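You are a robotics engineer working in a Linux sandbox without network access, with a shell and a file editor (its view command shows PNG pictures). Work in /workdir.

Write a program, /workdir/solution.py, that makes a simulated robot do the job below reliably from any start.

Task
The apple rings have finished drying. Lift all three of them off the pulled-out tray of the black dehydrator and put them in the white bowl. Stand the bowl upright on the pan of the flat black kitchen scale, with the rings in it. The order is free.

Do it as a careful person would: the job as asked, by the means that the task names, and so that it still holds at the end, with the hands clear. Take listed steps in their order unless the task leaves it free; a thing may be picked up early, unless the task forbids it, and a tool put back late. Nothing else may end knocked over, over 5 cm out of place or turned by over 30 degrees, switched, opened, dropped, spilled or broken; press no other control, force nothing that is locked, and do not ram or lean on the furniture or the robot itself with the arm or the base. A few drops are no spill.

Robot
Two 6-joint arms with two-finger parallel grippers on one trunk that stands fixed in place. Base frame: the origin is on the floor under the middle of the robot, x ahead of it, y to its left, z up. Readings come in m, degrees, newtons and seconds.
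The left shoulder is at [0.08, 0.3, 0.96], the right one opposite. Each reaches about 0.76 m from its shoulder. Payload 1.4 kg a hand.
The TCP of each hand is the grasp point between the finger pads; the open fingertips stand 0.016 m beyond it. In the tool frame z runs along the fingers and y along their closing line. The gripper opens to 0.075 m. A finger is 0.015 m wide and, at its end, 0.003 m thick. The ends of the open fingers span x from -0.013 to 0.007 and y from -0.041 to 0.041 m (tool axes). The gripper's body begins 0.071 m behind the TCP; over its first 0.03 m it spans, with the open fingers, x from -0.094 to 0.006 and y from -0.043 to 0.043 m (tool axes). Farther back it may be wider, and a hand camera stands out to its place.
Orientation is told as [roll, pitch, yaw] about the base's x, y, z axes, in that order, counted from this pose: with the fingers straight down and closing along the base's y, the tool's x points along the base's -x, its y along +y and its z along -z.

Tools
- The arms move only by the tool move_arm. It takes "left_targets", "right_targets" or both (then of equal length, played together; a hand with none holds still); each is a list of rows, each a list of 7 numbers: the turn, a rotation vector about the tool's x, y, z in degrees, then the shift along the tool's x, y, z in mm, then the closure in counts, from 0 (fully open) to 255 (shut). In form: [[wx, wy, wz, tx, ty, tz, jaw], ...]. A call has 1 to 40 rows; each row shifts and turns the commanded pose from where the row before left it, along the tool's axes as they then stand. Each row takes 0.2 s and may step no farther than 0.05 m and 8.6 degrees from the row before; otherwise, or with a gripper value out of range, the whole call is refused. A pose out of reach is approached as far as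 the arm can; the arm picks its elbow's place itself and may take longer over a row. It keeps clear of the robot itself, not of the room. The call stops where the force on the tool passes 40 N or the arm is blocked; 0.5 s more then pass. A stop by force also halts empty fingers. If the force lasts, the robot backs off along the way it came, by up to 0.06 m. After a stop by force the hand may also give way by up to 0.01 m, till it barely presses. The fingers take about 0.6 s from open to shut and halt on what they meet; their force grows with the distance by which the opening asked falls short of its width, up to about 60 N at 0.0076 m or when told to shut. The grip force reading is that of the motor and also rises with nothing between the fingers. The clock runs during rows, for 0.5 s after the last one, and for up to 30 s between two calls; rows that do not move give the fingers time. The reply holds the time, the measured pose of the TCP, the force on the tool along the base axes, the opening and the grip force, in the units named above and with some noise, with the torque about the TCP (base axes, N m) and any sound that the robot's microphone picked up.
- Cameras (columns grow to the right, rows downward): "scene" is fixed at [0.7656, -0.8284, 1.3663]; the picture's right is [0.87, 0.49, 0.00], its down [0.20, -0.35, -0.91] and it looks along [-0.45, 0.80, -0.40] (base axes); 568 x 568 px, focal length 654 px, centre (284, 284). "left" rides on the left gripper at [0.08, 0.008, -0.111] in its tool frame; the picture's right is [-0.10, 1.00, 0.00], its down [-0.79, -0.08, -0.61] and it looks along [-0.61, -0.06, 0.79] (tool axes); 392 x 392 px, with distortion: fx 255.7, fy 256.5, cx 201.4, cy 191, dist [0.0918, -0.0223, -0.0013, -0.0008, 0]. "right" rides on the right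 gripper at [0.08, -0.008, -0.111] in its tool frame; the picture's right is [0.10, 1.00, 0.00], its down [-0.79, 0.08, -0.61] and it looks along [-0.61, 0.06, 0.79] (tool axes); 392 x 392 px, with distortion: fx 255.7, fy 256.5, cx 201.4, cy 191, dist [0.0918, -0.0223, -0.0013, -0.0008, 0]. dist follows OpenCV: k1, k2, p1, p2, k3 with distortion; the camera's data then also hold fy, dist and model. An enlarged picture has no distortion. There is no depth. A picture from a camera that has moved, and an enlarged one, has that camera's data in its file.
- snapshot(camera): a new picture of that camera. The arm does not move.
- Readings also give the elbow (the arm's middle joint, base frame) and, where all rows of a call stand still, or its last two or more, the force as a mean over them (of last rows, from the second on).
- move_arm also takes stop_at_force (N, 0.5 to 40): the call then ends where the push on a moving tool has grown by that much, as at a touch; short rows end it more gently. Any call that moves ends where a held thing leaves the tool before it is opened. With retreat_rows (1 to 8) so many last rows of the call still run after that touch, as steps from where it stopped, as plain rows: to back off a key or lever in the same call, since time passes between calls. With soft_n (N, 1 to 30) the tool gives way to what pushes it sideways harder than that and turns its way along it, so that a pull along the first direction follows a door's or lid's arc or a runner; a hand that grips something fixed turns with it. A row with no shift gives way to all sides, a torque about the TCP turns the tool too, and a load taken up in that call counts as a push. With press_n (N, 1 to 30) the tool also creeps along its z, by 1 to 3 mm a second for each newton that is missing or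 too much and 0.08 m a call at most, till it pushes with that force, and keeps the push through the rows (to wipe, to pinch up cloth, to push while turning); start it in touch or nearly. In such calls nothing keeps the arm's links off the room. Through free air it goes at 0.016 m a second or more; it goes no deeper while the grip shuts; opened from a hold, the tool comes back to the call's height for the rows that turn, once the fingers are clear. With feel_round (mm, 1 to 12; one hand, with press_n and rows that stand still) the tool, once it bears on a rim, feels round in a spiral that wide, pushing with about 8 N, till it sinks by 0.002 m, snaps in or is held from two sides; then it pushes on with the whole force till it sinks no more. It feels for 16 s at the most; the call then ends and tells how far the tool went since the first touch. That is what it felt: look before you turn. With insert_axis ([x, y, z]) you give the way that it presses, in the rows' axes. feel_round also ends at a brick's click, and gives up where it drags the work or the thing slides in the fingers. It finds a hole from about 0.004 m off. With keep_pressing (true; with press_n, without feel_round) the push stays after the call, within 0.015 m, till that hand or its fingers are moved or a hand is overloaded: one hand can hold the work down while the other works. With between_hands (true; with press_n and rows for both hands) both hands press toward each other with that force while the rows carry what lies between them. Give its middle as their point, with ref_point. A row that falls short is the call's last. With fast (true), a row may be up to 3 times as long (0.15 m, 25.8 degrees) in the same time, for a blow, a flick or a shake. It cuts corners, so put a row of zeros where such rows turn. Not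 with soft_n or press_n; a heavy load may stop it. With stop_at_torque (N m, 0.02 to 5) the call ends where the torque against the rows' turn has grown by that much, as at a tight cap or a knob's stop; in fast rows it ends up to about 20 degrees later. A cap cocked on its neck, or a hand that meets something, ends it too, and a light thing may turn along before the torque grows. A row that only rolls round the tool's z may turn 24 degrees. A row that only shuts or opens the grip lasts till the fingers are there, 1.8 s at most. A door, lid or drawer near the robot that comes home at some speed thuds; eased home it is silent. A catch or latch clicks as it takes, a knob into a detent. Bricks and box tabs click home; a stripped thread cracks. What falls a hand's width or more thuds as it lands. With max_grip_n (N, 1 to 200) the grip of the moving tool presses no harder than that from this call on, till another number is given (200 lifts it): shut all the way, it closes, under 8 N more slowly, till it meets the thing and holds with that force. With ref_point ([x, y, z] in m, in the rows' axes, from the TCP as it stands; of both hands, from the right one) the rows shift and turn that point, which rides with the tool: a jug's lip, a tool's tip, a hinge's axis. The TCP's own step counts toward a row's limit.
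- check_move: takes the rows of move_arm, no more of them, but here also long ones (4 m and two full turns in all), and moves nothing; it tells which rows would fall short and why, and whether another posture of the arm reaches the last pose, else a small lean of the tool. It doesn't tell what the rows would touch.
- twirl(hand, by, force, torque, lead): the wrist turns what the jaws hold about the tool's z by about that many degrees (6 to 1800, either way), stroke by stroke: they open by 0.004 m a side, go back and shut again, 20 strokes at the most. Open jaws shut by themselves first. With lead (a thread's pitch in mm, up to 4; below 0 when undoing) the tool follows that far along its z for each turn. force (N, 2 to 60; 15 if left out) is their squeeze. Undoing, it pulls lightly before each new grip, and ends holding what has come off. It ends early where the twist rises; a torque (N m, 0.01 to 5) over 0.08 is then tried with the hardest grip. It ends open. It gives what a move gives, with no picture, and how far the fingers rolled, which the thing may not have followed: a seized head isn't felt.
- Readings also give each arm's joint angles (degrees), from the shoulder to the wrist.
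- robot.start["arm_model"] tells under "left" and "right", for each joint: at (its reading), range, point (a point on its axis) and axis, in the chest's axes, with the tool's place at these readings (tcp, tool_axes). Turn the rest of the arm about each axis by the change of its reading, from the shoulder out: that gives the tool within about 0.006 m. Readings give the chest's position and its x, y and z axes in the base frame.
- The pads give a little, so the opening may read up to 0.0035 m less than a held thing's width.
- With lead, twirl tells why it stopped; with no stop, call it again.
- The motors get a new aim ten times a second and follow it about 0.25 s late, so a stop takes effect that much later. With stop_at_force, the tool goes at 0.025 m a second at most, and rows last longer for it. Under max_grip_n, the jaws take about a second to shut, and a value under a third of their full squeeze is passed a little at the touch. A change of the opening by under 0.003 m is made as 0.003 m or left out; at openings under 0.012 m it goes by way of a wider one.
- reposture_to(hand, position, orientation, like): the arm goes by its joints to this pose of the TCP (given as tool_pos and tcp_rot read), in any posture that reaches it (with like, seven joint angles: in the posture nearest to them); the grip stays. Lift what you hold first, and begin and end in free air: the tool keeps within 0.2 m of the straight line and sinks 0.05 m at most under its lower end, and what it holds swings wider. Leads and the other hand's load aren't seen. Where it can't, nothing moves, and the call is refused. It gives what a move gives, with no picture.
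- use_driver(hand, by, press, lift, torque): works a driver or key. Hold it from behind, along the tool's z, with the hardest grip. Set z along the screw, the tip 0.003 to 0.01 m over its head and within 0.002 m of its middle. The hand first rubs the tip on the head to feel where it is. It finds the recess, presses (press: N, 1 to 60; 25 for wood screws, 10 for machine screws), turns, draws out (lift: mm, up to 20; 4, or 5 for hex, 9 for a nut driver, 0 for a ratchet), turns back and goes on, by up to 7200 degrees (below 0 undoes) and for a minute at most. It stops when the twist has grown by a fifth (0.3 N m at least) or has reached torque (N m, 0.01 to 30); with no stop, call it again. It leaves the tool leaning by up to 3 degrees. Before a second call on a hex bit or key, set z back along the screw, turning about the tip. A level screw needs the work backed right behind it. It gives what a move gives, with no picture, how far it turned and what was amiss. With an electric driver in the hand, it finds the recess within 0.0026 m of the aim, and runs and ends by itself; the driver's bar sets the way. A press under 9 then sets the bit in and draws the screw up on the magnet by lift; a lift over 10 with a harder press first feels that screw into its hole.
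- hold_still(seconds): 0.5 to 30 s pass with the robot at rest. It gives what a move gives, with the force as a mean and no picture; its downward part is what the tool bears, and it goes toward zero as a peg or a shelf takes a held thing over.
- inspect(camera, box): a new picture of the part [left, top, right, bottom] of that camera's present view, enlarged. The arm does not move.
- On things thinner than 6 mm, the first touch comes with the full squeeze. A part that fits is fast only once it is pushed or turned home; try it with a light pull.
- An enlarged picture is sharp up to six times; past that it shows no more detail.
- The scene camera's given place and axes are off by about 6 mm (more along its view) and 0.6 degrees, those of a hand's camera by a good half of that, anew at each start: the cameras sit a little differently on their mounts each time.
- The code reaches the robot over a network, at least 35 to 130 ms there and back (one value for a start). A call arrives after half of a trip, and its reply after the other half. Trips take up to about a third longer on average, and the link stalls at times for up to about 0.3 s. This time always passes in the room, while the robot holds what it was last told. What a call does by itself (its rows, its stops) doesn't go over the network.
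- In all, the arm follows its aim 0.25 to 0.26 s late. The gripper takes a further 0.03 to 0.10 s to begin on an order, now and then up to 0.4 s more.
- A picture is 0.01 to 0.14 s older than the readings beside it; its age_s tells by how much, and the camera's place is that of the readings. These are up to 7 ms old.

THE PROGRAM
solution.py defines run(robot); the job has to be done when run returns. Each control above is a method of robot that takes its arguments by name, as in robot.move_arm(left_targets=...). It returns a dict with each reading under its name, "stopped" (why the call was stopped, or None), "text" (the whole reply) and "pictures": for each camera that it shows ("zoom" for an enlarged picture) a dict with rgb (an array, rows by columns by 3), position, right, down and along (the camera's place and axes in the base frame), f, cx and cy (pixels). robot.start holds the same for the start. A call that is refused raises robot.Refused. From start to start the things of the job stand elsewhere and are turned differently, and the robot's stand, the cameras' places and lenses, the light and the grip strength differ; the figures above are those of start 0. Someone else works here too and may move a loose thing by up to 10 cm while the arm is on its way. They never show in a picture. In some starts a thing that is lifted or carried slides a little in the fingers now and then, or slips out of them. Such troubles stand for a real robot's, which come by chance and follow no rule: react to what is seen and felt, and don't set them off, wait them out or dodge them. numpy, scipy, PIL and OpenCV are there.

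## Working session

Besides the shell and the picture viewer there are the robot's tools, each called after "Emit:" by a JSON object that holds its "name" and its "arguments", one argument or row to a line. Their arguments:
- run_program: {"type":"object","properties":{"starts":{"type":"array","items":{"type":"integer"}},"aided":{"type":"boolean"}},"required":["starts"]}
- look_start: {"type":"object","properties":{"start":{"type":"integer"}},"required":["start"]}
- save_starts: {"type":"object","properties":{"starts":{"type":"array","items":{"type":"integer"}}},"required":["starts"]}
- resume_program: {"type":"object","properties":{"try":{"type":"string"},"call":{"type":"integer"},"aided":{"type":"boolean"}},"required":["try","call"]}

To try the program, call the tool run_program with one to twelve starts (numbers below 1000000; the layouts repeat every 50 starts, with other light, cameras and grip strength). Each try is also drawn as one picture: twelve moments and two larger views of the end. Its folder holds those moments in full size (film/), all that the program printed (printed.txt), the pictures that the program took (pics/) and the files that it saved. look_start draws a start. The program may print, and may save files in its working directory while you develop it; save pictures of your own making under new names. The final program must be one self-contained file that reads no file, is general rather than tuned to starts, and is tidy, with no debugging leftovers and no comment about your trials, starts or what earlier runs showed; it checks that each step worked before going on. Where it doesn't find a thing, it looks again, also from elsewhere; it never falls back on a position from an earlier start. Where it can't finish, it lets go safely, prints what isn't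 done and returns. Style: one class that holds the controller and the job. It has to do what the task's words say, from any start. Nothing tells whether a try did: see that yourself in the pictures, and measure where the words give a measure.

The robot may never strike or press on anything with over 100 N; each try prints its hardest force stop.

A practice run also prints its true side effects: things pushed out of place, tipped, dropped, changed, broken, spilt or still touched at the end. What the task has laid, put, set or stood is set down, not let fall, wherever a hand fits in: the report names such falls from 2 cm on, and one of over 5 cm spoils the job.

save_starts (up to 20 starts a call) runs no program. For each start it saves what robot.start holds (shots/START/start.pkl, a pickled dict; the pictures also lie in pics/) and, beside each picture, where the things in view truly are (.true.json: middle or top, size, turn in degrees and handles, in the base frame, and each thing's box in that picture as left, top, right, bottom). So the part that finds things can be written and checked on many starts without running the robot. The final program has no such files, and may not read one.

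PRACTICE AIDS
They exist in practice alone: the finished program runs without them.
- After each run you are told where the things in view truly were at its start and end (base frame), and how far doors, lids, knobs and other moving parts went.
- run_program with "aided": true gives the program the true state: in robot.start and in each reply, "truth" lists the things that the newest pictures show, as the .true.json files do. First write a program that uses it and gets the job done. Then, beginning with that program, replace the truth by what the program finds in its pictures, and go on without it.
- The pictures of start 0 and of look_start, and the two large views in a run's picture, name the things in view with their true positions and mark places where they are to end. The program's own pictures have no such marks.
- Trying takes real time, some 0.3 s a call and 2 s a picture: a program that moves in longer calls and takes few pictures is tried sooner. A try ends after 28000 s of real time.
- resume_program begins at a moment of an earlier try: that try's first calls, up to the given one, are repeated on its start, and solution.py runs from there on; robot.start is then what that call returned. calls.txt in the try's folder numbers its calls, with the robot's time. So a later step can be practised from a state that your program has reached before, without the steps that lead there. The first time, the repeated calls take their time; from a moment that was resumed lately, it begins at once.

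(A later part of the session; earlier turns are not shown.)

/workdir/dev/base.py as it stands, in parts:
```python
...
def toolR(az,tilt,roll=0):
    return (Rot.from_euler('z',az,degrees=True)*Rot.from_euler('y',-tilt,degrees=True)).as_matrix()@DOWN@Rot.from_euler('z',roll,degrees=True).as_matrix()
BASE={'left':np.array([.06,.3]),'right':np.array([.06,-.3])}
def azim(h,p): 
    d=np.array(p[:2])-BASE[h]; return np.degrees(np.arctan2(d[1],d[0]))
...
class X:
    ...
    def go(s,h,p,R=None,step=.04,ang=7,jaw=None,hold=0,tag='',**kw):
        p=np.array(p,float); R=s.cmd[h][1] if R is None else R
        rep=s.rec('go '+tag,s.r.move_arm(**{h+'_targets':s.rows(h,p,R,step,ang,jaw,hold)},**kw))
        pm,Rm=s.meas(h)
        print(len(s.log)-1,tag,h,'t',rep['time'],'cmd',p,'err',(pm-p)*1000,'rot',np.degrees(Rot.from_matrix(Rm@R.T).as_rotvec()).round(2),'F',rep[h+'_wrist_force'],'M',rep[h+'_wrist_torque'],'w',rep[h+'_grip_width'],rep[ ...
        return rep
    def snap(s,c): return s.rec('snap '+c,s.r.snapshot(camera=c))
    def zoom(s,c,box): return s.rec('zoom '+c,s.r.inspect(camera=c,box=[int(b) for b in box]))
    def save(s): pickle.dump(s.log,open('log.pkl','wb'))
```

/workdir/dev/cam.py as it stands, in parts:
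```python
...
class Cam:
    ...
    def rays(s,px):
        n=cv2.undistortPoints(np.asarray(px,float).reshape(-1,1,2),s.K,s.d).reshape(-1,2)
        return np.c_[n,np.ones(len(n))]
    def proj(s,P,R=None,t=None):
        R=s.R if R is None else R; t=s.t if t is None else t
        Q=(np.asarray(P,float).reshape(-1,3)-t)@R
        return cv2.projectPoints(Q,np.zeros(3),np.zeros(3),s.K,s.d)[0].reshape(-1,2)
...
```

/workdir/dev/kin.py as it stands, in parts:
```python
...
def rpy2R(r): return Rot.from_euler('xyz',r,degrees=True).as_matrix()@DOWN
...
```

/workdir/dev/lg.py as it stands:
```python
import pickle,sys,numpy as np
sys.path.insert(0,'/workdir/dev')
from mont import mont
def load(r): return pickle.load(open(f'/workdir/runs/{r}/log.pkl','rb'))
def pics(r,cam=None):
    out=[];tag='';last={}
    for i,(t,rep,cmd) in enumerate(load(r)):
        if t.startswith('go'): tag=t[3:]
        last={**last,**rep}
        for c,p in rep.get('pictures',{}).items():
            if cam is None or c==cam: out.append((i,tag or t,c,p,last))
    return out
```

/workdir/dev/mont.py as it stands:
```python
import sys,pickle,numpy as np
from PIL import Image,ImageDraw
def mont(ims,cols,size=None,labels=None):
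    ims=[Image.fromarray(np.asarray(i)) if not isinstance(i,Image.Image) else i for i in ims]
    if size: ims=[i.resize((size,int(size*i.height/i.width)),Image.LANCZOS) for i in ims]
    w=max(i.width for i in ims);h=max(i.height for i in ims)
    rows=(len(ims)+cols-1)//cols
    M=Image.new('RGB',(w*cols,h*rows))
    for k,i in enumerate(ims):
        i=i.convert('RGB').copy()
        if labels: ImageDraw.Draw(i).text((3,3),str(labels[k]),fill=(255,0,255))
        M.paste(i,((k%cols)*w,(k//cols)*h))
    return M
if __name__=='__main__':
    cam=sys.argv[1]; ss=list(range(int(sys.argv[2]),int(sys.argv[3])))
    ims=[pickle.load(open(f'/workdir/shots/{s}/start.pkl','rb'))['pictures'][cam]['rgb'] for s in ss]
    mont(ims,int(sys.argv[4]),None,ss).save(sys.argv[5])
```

```bash
cd /workdir; cat > dev/e3.py <<'E'
def U(az): return np.array([np.cos(np.radians(az)),np.sin(np.radians(az)),0])
def run(robot):
    x=X(robot)
    try:
        bowl=np.array(x.T['used dish'][0]['centre']); sc=np.array(x.T['kitchen scale'][0]['centre'])
        for h in BASE:
            p,R=x.cmd[h]; 
            if p[2]<1: r=x.go(h,[p[0],p[1],1.03],tag='up')
        def box(t,m=8):
            b=t['box']; c=[(b[0]+b[2])/2,(b[1]+b[3])/2]; s=max(b[2]-b[0],b[3]-b[1])/2+m
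            return [max(0,c[0]-s),max(0,c[1]-s),min(568,c[0]+s),min(568,c[1]+s)]
        x.snap('scene'); bb=box(x.T['used dish'][0]); sb=box(x.T['kitchen scale'][0])
        x.zoom('scene',bb); x.zoom('scene',sb)
        print(robot.check_move(right_targets=[[0,0,0,-300,0,0,0]])['text'])
        x.go('right',[.40,-.2,1.08],toolR(0,15),tag='top'); x.snap('right')
        az=azim('right',bowl); u=U(az); g=bowl-u*.071; g[2]=.966
        R=toolR(az,20,90); 
        x.go('right',g+R@[0,0,-.06],R,tag='pre',jaw=80); x.snap('right')
        x.go('right',g,R,step=.01,tag='in'); x.snap('right')
        x.go('right',g,R,jaw=255,hold=5,max_grip_n=30,tag='shut'); x.snap('right')
        x.go('right',g+[0,0,.035],R,step=.01,hold=3,tag='lift'); x.snap('right'); x.snap('scene');print(x.T['used dish'])
        x.zoom('scene',box(x.T['used dish'][0],30))
        pan=sc+[.018,0,0]; az=azim('right',pan); g2=pan-U(az)*.071; g2[2]=g[2]+.035
        x.go('right',g2,toolR(az,20,90),step=.015,hold=3,tag='carry'); x.snap('right');print(x.T['used dish'])
        for i in range(5):
            g2[2]-=.005; x.go('right',g2,step=.005,hold=2,tag='down')
        x.snap('right');print(x.T['used dish'])
        x.go('right',g2,jaw=120,hold=3,tag='open')
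        x.go('right',g2+x.cmd['right'][1]@[0,0,-.06],step=.015,tag='out'); x.snap('right')
        x.go('right',[.36,-.3,1.08],toolR(0,15),jaw=0,tag='top'); x.snap('right')
    finally: x.save()
E
cat dev/base.py dev/e3.py > solution.py
```

```text
(no output)
```

Emit:
{"name": "run_program", "arguments": {
  "starts": [12],
  "aided": true
}}

```text
start 12: the program crashed; ended at 3 s after 3 calls; force stops 0; side effects: none; picture: runs/005_start12/film.png
truly, at the start (base frame, m): apple ring middle [0.54, 0.145, 0.931], turned -90.0 degrees; used dish top [0.487, -0.151, 0.918], turned -3.0 degrees; apple ring middle [0.54, 0.25, 0.931], turned -90.0 degrees; apple ring middle [0.525, 0.06, 0.931], turned -90.0 degrees; used dish middle [0.487, -0.151, 0.944], turned -3.0 degrees; kitchen scale pan top [0.548, -0.33, 0.928], turned -90.0 degrees; kitchen scale tare button middle [0.444, -0.385, 0.929], slid to -0.0 (shut 0.0, open 0.002); kitchen scale middle [0.53, -0.33, 0.919], turned -90.0 degrees; top left unit drawer middle [0.608, 0.38, 0.781], slid to 0.0 (shut 0.0, open 0.475); bottom drying tray middle [0.657, 0.15, 0.931], turned -180.0 degrees; second left unit drawer middle [0.608, 0.38, 0.637], slid to -0.0 (shut 0.0, open 0.475); cutting board middle [0.68, 0.525, 0.917], turned -87.0 degrees; left middle cupboard door middle [0.409, -0.095, 0.511], turned to 0.0 degrees (shut 0.0, open 108.0)
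truly, at the end (base frame, m): apple ring middle [0.54, 0.145, 0.931], turned -90.0 degrees; apple ring middle [0.54, 0.25, 0.931], turned -90.0 degrees; apple ring middle [0.525, 0.06, 0.931], turned -90.0 degrees; used dish middle [0.487, -0.151, 0.944], turned -3.0 degrees; kitchen scale pan top [0.548, -0.33, 0.928], turned -90.0 degrees; kitchen scale tare button middle [0.444, -0.385, 0.929], slid to -0.0 (shut 0.0, open 0.002); kitchen scale middle [0.53, -0.33, 0.919], turned -90.0 degrees; bottom drying tray middle [0.657, 0.15, 0.931], turned -180.0 degrees; top left unit drawer middle [0.608, 0.38, 0.781], slid to 0.0 (shut 0.0, open 0.475); cutting board middle [0.68, 0.525, 0.917], turned -87.0 degrees
truly, parts that move: kitchen scale tare button slides from 0 (shut) to 2 (open) mm: -0 at the start, -0 to -0 on the way, -0 at the end; top left unit drawer slides from 0 (shut) to 475 (open) mm: 0 at the start, 0 to 0 on the way, 0 at the end; second left unit drawer slides from 0 (shut) to 475 (open) mm: -0 at the start, -0 to -0 on the way, -0 at the end; left middle cupboard door turns from 0 (shut) to 108 (open) degrees: 0 at the start, 0 to 0 on the way, 0 at the end
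1 up left t 1.4 cmd [0.3066 0.302  1.03  ] err [-0.6  0.  -2.2] rot [-0.   0.3 -0. ] F [-2.8, 0.8, -3.3] M [0.03, -0.04, 0.0] w 0.0749 0.1 None []
2 up right t 2.7 cmd [ 0.303  -0.2996  1.03  ] err [-0.8 -0.9 -1.6] rot [-0.   0.2 -0.1] F [-4.6, 0.3, -4.0] M [-0.01, -0.06, -0.06] w 0.0749 0.0 None []
Traceback (most recent call last):
  File "solution.py", line 55, in run
    x.snap('scene'); bb=box(x.T['used dish'][0]); sb=box(x.T['kitchen scale'][0])
                        ~~~^^^^^^^^^^^^^^^^^^^^^
  File "solution.py", line 53, in box
    b=t['box']; c=[(b[0]+b[2])/2,(b[1]+b[3])/2]; s=max(b[2]-b[0],b[3]-b[1])/2+m
      ~^^^^^^^
KeyError: 'box'
```

```bash
cd /workdir; python3 - <<'E'
s=open('dev/e3.py').read()
s=s.replace("b=t['box']; c=[(b[0]+b[2])/2,(b[1]+b[3])/2]; s=max(b[2]-b[0],b[3]-b[1])/2+m",
"P=robot.start['pictures']['scene']; d=np.array(t['centre'])-P['position']; z=d@P['along']; c=[P['cx']+P['f']*(d@P['right'])/z,P['cy']+P['f']*(d@P['down'])/z]; s=max(t['size'])*.58*P['f']/z+m")
open('dev/e3.py','w').write(s)
E
cat dev/base.py dev/e3.py > solution.py
```

```text
(no output)
```

Emit:
{"name": "run_program", "arguments": {
  "starts": [12],
  "aided": true
}}

```text
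start 12: the program ran to its end; ended at 32 s after 31 calls; force stops 0; side effects: none; picture: runs/006_start12/film.png
truly, at the start (base frame, m): apple ring middle [0.54, 0.145, 0.931], turned -90.0 degrees; used dish top [0.487, -0.151, 0.918], turned -3.0 degrees; apple ring middle [0.54, 0.25, 0.931], turned -90.0 degrees; apple ring middle [0.525, 0.06, 0.931], turned -90.0 degrees; used dish middle [0.487, -0.151, 0.944], turned -3.0 degrees; kitchen scale pan top [0.548, -0.33, 0.928], turned -90.0 degrees; kitchen scale tare button middle [0.444, -0.385, 0.929], slid to -0.0 (shut 0.0, open 0.002); kitchen scale middle [0.53, -0.33, 0.919], turned -90.0 degrees; top left unit drawer middle [0.608, 0.38, 0.781], slid to 0.0 (shut 0.0, open 0.475); bottom drying tray middle [0.657, 0.15, 0.931], turned -180.0 degrees; second left unit drawer middle [0.608, 0.38, 0.637], slid to -0.0 (shut 0.0, open 0.475); cutting board middle [0.68, 0.525, 0.917], turned -87.0 degrees; left middle cupboard door middle [0.409, -0.095, 0.511], turned to 0.0 degrees (shut 0.0, open 108.0)
truly, at the end (base frame, m): apple ring middle [0.54, 0.145, 0.931], turned -90.0 degrees; used dish top [0.544, -0.336, 0.936], turned -31.0 degrees; apple ring middle [0.54, 0.25, 0.931], turned -90.0 degrees; apple ring middle [0.525, 0.06, 0.931], turned -90.0 degrees; used dish middle [0.544, -0.336, 0.962], turned -31.0 degrees; kitchen scale tare button middle [0.449, -0.399, 0.929], slid to -0.0 (shut 0.0, open 0.002); kitchen scale middle [0.534, -0.341, 0.919], turned -88.0 degrees; bottom drying tray middle [0.657, 0.15, 0.931], turned -180.0 degrees; top left unit drawer middle [0.608, 0.38, 0.781], slid to 0.0 (shut 0.0, open 0.475); cutting board middle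 [0.68, 0.525, 0.917], turned -87.0 degrees
truly, parts that move: kitchen scale tare button slides from 0 (shut) to 2 (open) mm: -0 at the start, -0 to -0 on the way, -0 at the end; top left unit drawer slides from 0 (shut) to 475 (open) mm: 0 at the start, 0 to 0 on the way, 0 at the end; second left unit drawer slides from 0 (shut) to 475 (open) mm: -0 at the start, -0 to -0 on the way, -0 at the end; left middle cupboard door turns from 0 (shut) to 108 (open) degrees: 0 at the start, 0 to 0 on the way, 0 at the end
.57] F [4.3, 1.0, 2.5] M [-0.05, 0.07, 0.02] w 0.0509 0.0 None []
10 in right t 8.9 cmd [ 0.42   -0.1744  0.966 ] err [ -9.8641 -10.0081  -2.2   ] rot [-0.1   0.6   0.26] F [-1.7, -0.2, 1.4] M [-0.05, 0.09, 0.04] w 0.0509 0.0 None []
12 shut right t 12.7 cmd [ 0.42   -0.1744  0.966 ] err [-5.6641 -7.7081 -1.3   ] rot [ 0.73 -0.27  0.06] F [0.3, 0.9, 1.3] M [-0.08, -0.05, -0.01] w 0.0041 27.7 None []
14 lift right t 14.7 cmd [ 0.42   -0.1744  1.001 ] err [-23.3641 -13.2081 -20.9   ] rot [-1.17  4.89 -0.21] F [-4.7, -0.6, -5.2] M [-0.03, 0.21, 0.0] w 0.0041 28.1 None []
{0: {'name': 'used dish', 'centre': [0.464, -0.171, 0.952], 'size': [0.15, 0.148, 0.068], 'yaw': -14.0, 'tilt': 1, 'foot_top_z': [0.917, 0.988]}}
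18 carry right t 18.3 cmd [ 0.4771 -0.3256  1.001 ] err [-18.5338  -5.0565 -13.4   ] rot [0.56 2.97 0.93] F [-5.2, 2.1, -2.9] M [0.07, 0.09, 0.04] w 0.0038 27.1 None []
{0: {'name': 'used dish', 'centre': [0.528, -0.339, 0.964], 'size': [0.15, 0.148, 0.068], 'yaw': -34.0, 'tilt': 3, 'foot_top_z': [0.925, 1.002]}}
20 down right t 19.7 cmd [ 0.4771 -0.3256  0.996 ] err [-18.3338  -5.0565  -8.6   ] rot [0.46 2.98 0.93] F [-0.4, 0.4, 2.5] M [-0.02, 0.19, 0.07] w 0.0038 27.2 None []
21 down right t 21.0 cmd [ 0.4771 -0.3256  0.991 ] err [-15.2338  -5.9565  -4.9   ] rot [0.32 2.19 0.72] F [1.8, 0.2, 4.3] M [-0.11, 0.12, 0.05] w 0.0038 26.7 None []
22 down right t 22.4 cmd [ 0.4771 -0.3256  0.986 ] err [-13.2338  -6.4565  -1.1   ] rot [0.17 1.29 0.62] F [1.0, -0.8, 4.7] M [-0.17, 0.09, -0.01] w 0.0038 27.1 None []
23 down right t 23.7 cmd [ 0.4771 -0.3256  0.981 ] err [-9.2338 -7.3565  2.6   ] rot [0.01 0.1  0.62] F [1.3, 0.2, 6.2] M [-0.18, 0.09, 0.0] w 0.0038 27.3 None []
24 down right t 25.2 cmd [ 0.4771 -0.3256  0.976 ] err [-7.6338 -7.9565  6.8   ] rot [-0.04 -0.7   0.52] F [0.8, 0.2, 6.4] M [-0.11, 0.05, -0.04] w 0.0038 26.9 None []
{0: {'name': 'used dish', 'centre': [0.541, -0.342, 0.966], 'size': [0.15, 0.148, 0.068], 'yaw': -34.0, 'tilt': 6, 'foot_top_z': [0.92, 1.011]}}
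26 open right t 26.8 cmd [ 0.4771 -0.3256  0.976 ] err [-6.0338 -7.8565  3.9   ] rot [-0.07 -1.3   0.52] F [0.3, 0.5, 2.6] M [0.04, -0.04, 0.06] w 0.0398 0.1 None []
27 out right t 28.3 cmd [ 0.4567 -0.3244  1.0324] err [ -9.8512  -6.7157 -13.9816] rot [0.6  1.57 0.12] F [0.7, -0.2, -1.6] M [0.07, -0.1, -0.01] w 0.0398 0.1 None []
29 top right t 31.7 cmd [ 0.36 -0.3   1.08] err [-6.3 -9.5 -7.7] rot [ 0.39  1.3  -0.2 ] F [3.9, -1.6, 1.9] M [0.03, 0.01, -0.04] w 0.0749 0.0 None []
```

```bash
cd /workdir; head -12 runs/006_start12/printed.txt | cut -c1-330; python3 - <<'E'
import sys; sys.path.insert(0,'dev')
from lg import *
P=pics('006_start12')[3:]
P=[p for p in P if p[2]!='scene']
mont([p[3]['rgb'] for p in P],4,392,[f'{p[0]} {p[1]}' for p in P]).save('dev/a.png')
E
```

```text
1 up left t 1.4 cmd [0.3066 0.302  1.03  ] err [-1.  -0.1 -0.9] rot [-0.   0.1 -0. ] F [-0.8, 0.9, -2.3] M [0.03, -0.04, -0.01] w 0.0749 0.1 None []
2 up right t 2.7 cmd [ 0.303  -0.2996  1.03  ] err [-0.8 -1.  -1.5] rot [-0.   0.2 -0.1] F [-2.4, 0.3, -3.1] M [-0.01, -0.06, -0.06] w 0.0749 0.0 None []
right hand would fall short: row 1 (row 1: joint 4 at its end (1 is at the shoulder); short by 0.27 m and 0.0 degrees; no clear posture reaches the last pose from here)
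6 top right t 4.3 cmd [ 0.4  -0.2   1.08] err [-11.2  -7.9  -5. ] rot [0.29 1.2  0.07] F [1.9, 0.1, 2.5] M [0.02, 0.12, 0.05] w 0.0749 0.0 None []
8 pre right t 7.1 cmd [ 0.4006 -0.1812  1.0224] err [-8.7886 -8.4471 -7.0816] rot [-0.44  1.54  0.57] F [4.3, 1.0, 2.5] M [-0.05, 0.07, 0.02] w 0.0509 0.0 None []
10 in right t 8.9 cmd [ 0.42   -0.1744  0.966 ] err [ -9.8641 -10.0081  -2.2   ] rot [-0.1   0.6   0.26] F [-1.7, -0.2, 1.4] M [-0.05, 0.09, 0.04] w 0.0509 0.0 None []
12 shut right t 12.7 cmd [ 0.42   -0.1744  0.966 ] err [-5.6641 -7.7081 -1.3   ] rot [ 0.73 -0.27  0.06] F [0.3, 0.9, 1.3] M [-0.08, -0.05, -0.01] w 0.0041 27.7 None []
14 lift right t 14.7 cmd [ 0.42   -0.1744  1.001 ] err [-23.3641 -13.2081 -20.9   ] rot [-1.17  4.89 -0.21] F [-4.7, -0.6, -5.2] M [-0.03, 0.21, 0.0] w 0.0041 28.1 None []
{0: {'name': 'used dish', 'centre': [0.464, -0.171, 0.952], 'size': [0.15, 0.148, 0.068], 'yaw': -14.0, 'tilt': 1, 'foot_top_z': [0.917, 0.988]}}
18 carry right t 18.3 cmd [ 0.4771 -0.3256  1.001 ] err [-18.5338  -5.0565 -13.4   ] rot [0.56 2.97 0.93] F [-5.2, 2.1, -2.9] M [0.07, 0.09, 0.04] w 0.0038 27.1 None []
{0: {'name': 'used dish', 'centre': [0.528, -0.339, 0.964], 'size': [0.15, 0.148, 0.068], 'yaw': -34.0, 'tilt': 3, 'foot_top_z': [0.925, 1.002]}}
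20 down right t 19.7 cmd [ 0.4771 -0.3256  0.996 ] err [-18.3338  -5.0565  -8.6   ] rot [0.46 2.98 0.93] F [-0.4, 0.4, 2.5] M [-0.02, 0.19, 0.07] w 0.0038 27.2 None []
```

View /workdir/dev/a.png

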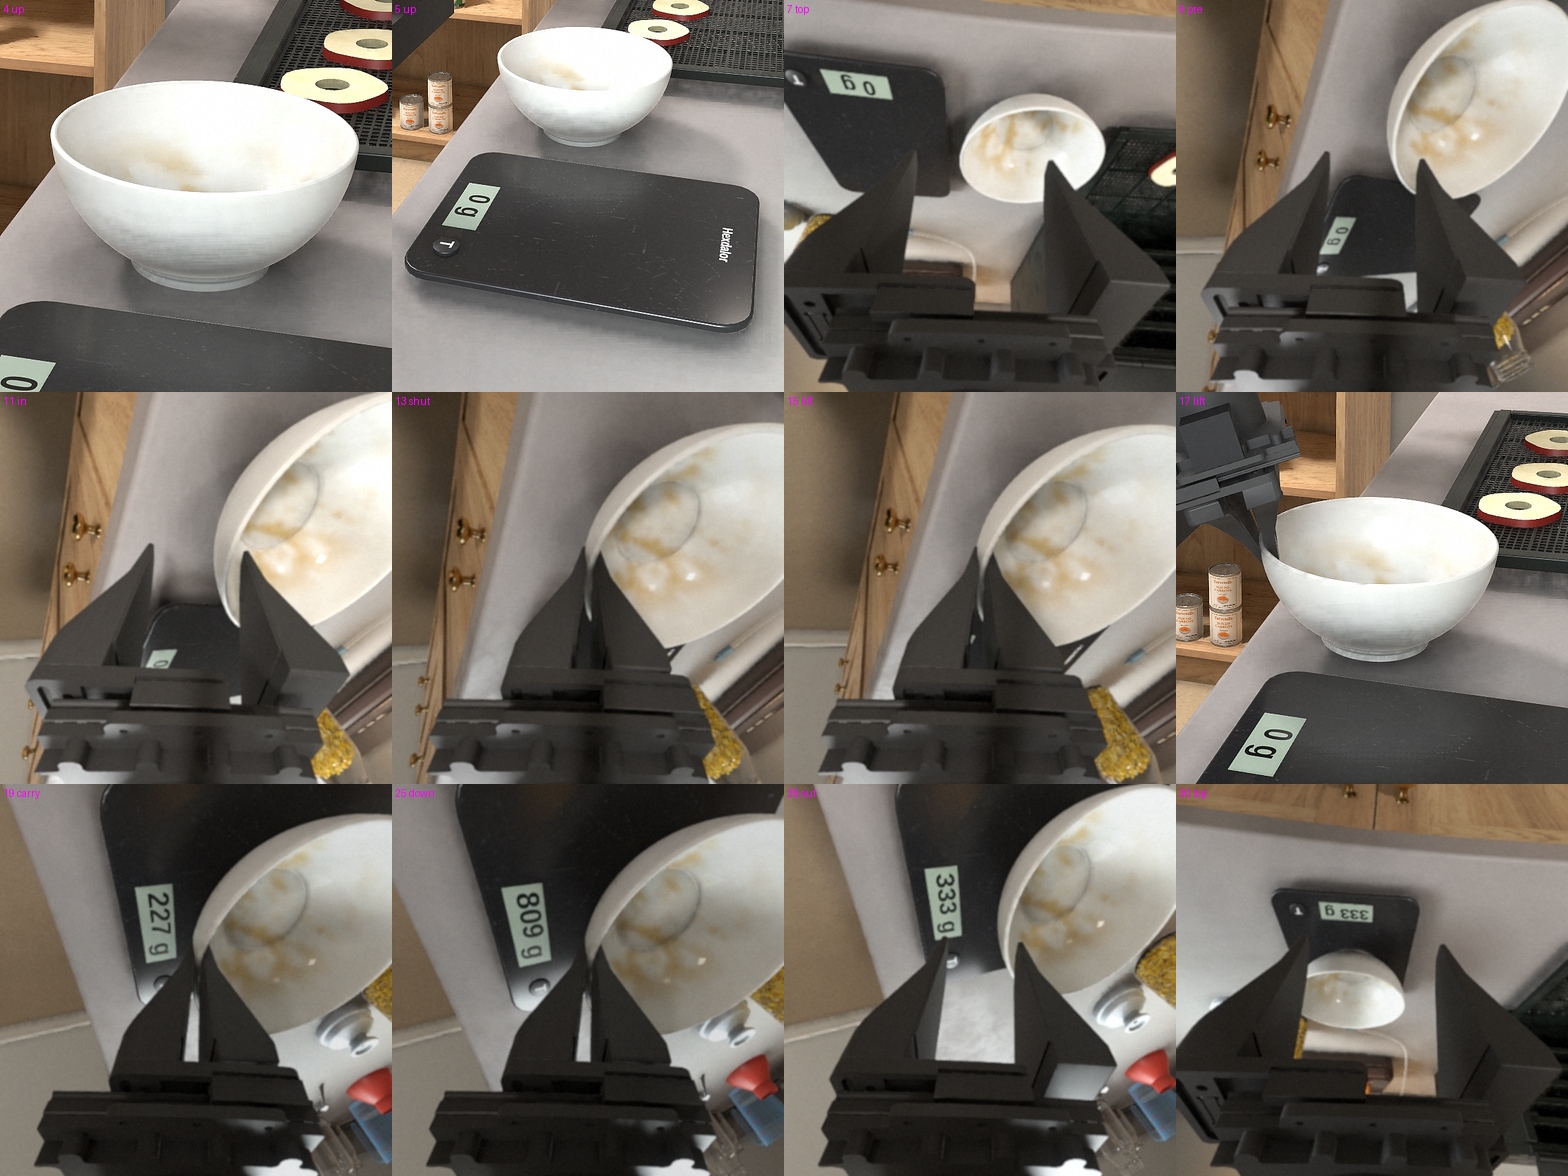

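```bash
cd /workdir; cat > dev/meas.py <<'E'
import sys; sys.path.insert(0,'/workdir/dev')
from lg import *; from cam import *
from kin import rpy2R
from scipy import ndimage as ni
from scipy.optimize import least_squares
P={p[0]:p for p in pics('006_start12')}
C=Cam(P[4][3]); g=ni.gaussian_filter(C.rgb.astype(float).mean(2),.7)
def outl(x):
    c=np.r_[x[:2],x[2]]; R,a,cz,hc=.075,x[3],x[4],x[5]
    ph=np.linspace(0,2*np.pi,80); rim=c+np.c_[R*np.cos(ph),R*np.sin(ph),0*ph+.067]
    S=np.array([a,a,cz]); e=(C.t-c-[0,0,hc])/S; d=np.linalg.norm(e); u=e/d; s=np.cross([0,0,1],u);s/=np.linalg.norm(s); w=np.cross(u,s)
    ps=np.r_[np.linspace(-1.4,-.55,25),np.linspace(.55,1.4,25)]; sil=c+[0,0,hc]+S*(u/d+np.sqrt(1-1/d**2)*(np.outer(np.sin(ps),s)-np.outer(np.cos(ps),w)))
    return rim,sil
x=np.array([.487,-.151,.91,.0751,.0751,.0725])
for rng in (14,10,6,4,3,3):
    E=[]
    for Q in outl(x):
        a=C.proj(Q); t=np.gradient(a,axis=0); n=np.c_[-t[:,1],t[:,0]]/np.linalg.norm(t,axis=1)[:,None]
        s=np.arange(-rng,rng+.1,.25); pp=a[:,None]+n[:,None]*s[None,:,None]
        gr=abs(np.gradient(ni.map_coordinates(g,[pp[...,1],pp[...,0]],order=1),axis=1)); E.append((a+n*s[gr.argmax(1)][:,None],n))
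    x=least_squares(lambda x:np.concatenate([((C.proj(Q)-e)*n).sum(1) for Q,(e,n) in zip(outl(x),E)]+[[(x[3]*np.sqrt(1-((.066-x[5])/x[4])**2)-.075)*3000]]),x,loss='soft_l1',f_scale=.7,x_scale=.001).x
print('bowl',(x*1000).round(1))
im=cv2.resize(C.rgb,None,fx=1.4,fy=1.4)
for Q in outl(x):
    for q in C.proj(Q): cv2.circle(im,tuple(((q+.5)*1.4).astype(int)),1,(255,0,0),-1)
for r,h,col in ((.033,0,(0,255,0)),(.035,.007,(0,0,255))):
    ph=np.linspace(0,2*np.pi,40)
    for q in C.proj(x[:3]+np.c_[r*np.cos(ph),r*np.sin(ph),0*ph+h]): cv2.circle(im,tuple(((q+.5)*1.4).astype(int)),1,col,-1)
# top-down picture of the scale
C2=Cam(P[5][3]); xs,ys=np.meshgrid(np.arange(.36,.68,.0004),np.arange(-.2,-.46,-.0004))
m=C2.proj(np.c_[xs.ravel(),ys.ravel(),np.full(xs.size,.928)]).reshape(*xs.shape,2).astype(np.float32)
o=cv2.remap(C2.rgb,m[...,0],m[...,1],cv2.INTER_LINEAR)
for k in range(0,800,50): cv2.line(o,(k,0),(k,650),(255,255,0),1) if k%250==0 else cv2.line(o,(k,0),(k,12),(255,255,0),1)
mont([im,o],2).save('/workdir/dev/a.png')
gg=o.astype(float); disp=(gg[...,1]>150)&(gg[...,1]-gg[...,0]>8); lab,n=ni.label(ni.binary_closing(disp,iterations=3)); k=np.bincount(lab[lab>0]).argmax()
print('display',xs[lab==k].min(),xs[lab==k].max(),ys[lab==k].min(),ys[lab==k].max())
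dark=ni.binary_fill_holes(ni.binary_opening(ni.binary_closing(gg.mean(2)<95,iterations=2),iterations=2)); print('dark x',xs[325][dark[325]][[0,-1]],'y',ys[:,420][dark[:,420]][[0,-1]])
# finger outline on the plane x=0.0065 (start 19: small mount error)
d=pickle.load(open('/workdir/shots/19/start.pkl','rb')); C=Cam(d['pictures']['left']); R=rpy2R(d['left_tcp_rot']); C.R=R.T@C.R; C.t=np.array([.0804,.007,-.1096])
dk=ni.binary_opening(C.rgb[...,0]<85,iterations=1)
for row in range(170,300,12):
    cs=np.where(dk[row,:140])[0]
    if len(cs):
        r=C.rays([[cs[0],row]])[0]@C.R.T; print(row,cs[0],((C.t+r*(.0065-C.t[0])/r[0])*1000).round(1))
E
python3 dev/meas.py
```

```text
bowl [ 489.5 -152.1  912.1   74.9   74.5   72.2]
display 0.43200000000000205 0.45640000000000275 -0.3568000000000045 -0.2968000000000028
dark x [0.361 0.679] y [-0.201 -0.424]
170 128 [  6.5 -40.9  10.6]
182 98 [  6.5 -54.5   1.1]
194 92 [  6.5 -54.2  -9.1]
206 85 [  6.5 -54.4 -18. ]
218 80 [  6.5 -53.6 -26.1]
230 73 [  6.5 -53.8 -33.2]
242 60 [  6.5 -56.4 -39.4]
254 47 [  6.5 -58.7 -45. ]
266 35 [  6.5 -60.5 -50.1]
278 23 [  6.5 -62.1 -54.8]
290 15 [  6.5 -62.2 -59.2]/workdir/dev/meas.py:21: RuntimeWarning: invalid value encountered in sqrt
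  x=least_squares(lambda x:np.concatenate([((C.proj(Q)-e)*n).sum(1) for Q,(e,n) in zip(outl(x),E)]+[[(x[3]*np.sqrt(1-((.066-x[5])/x[4])**2)-.075)*3000]]),x,loss='soft_l1',f_scale=.7,x_scale=.001).x
```

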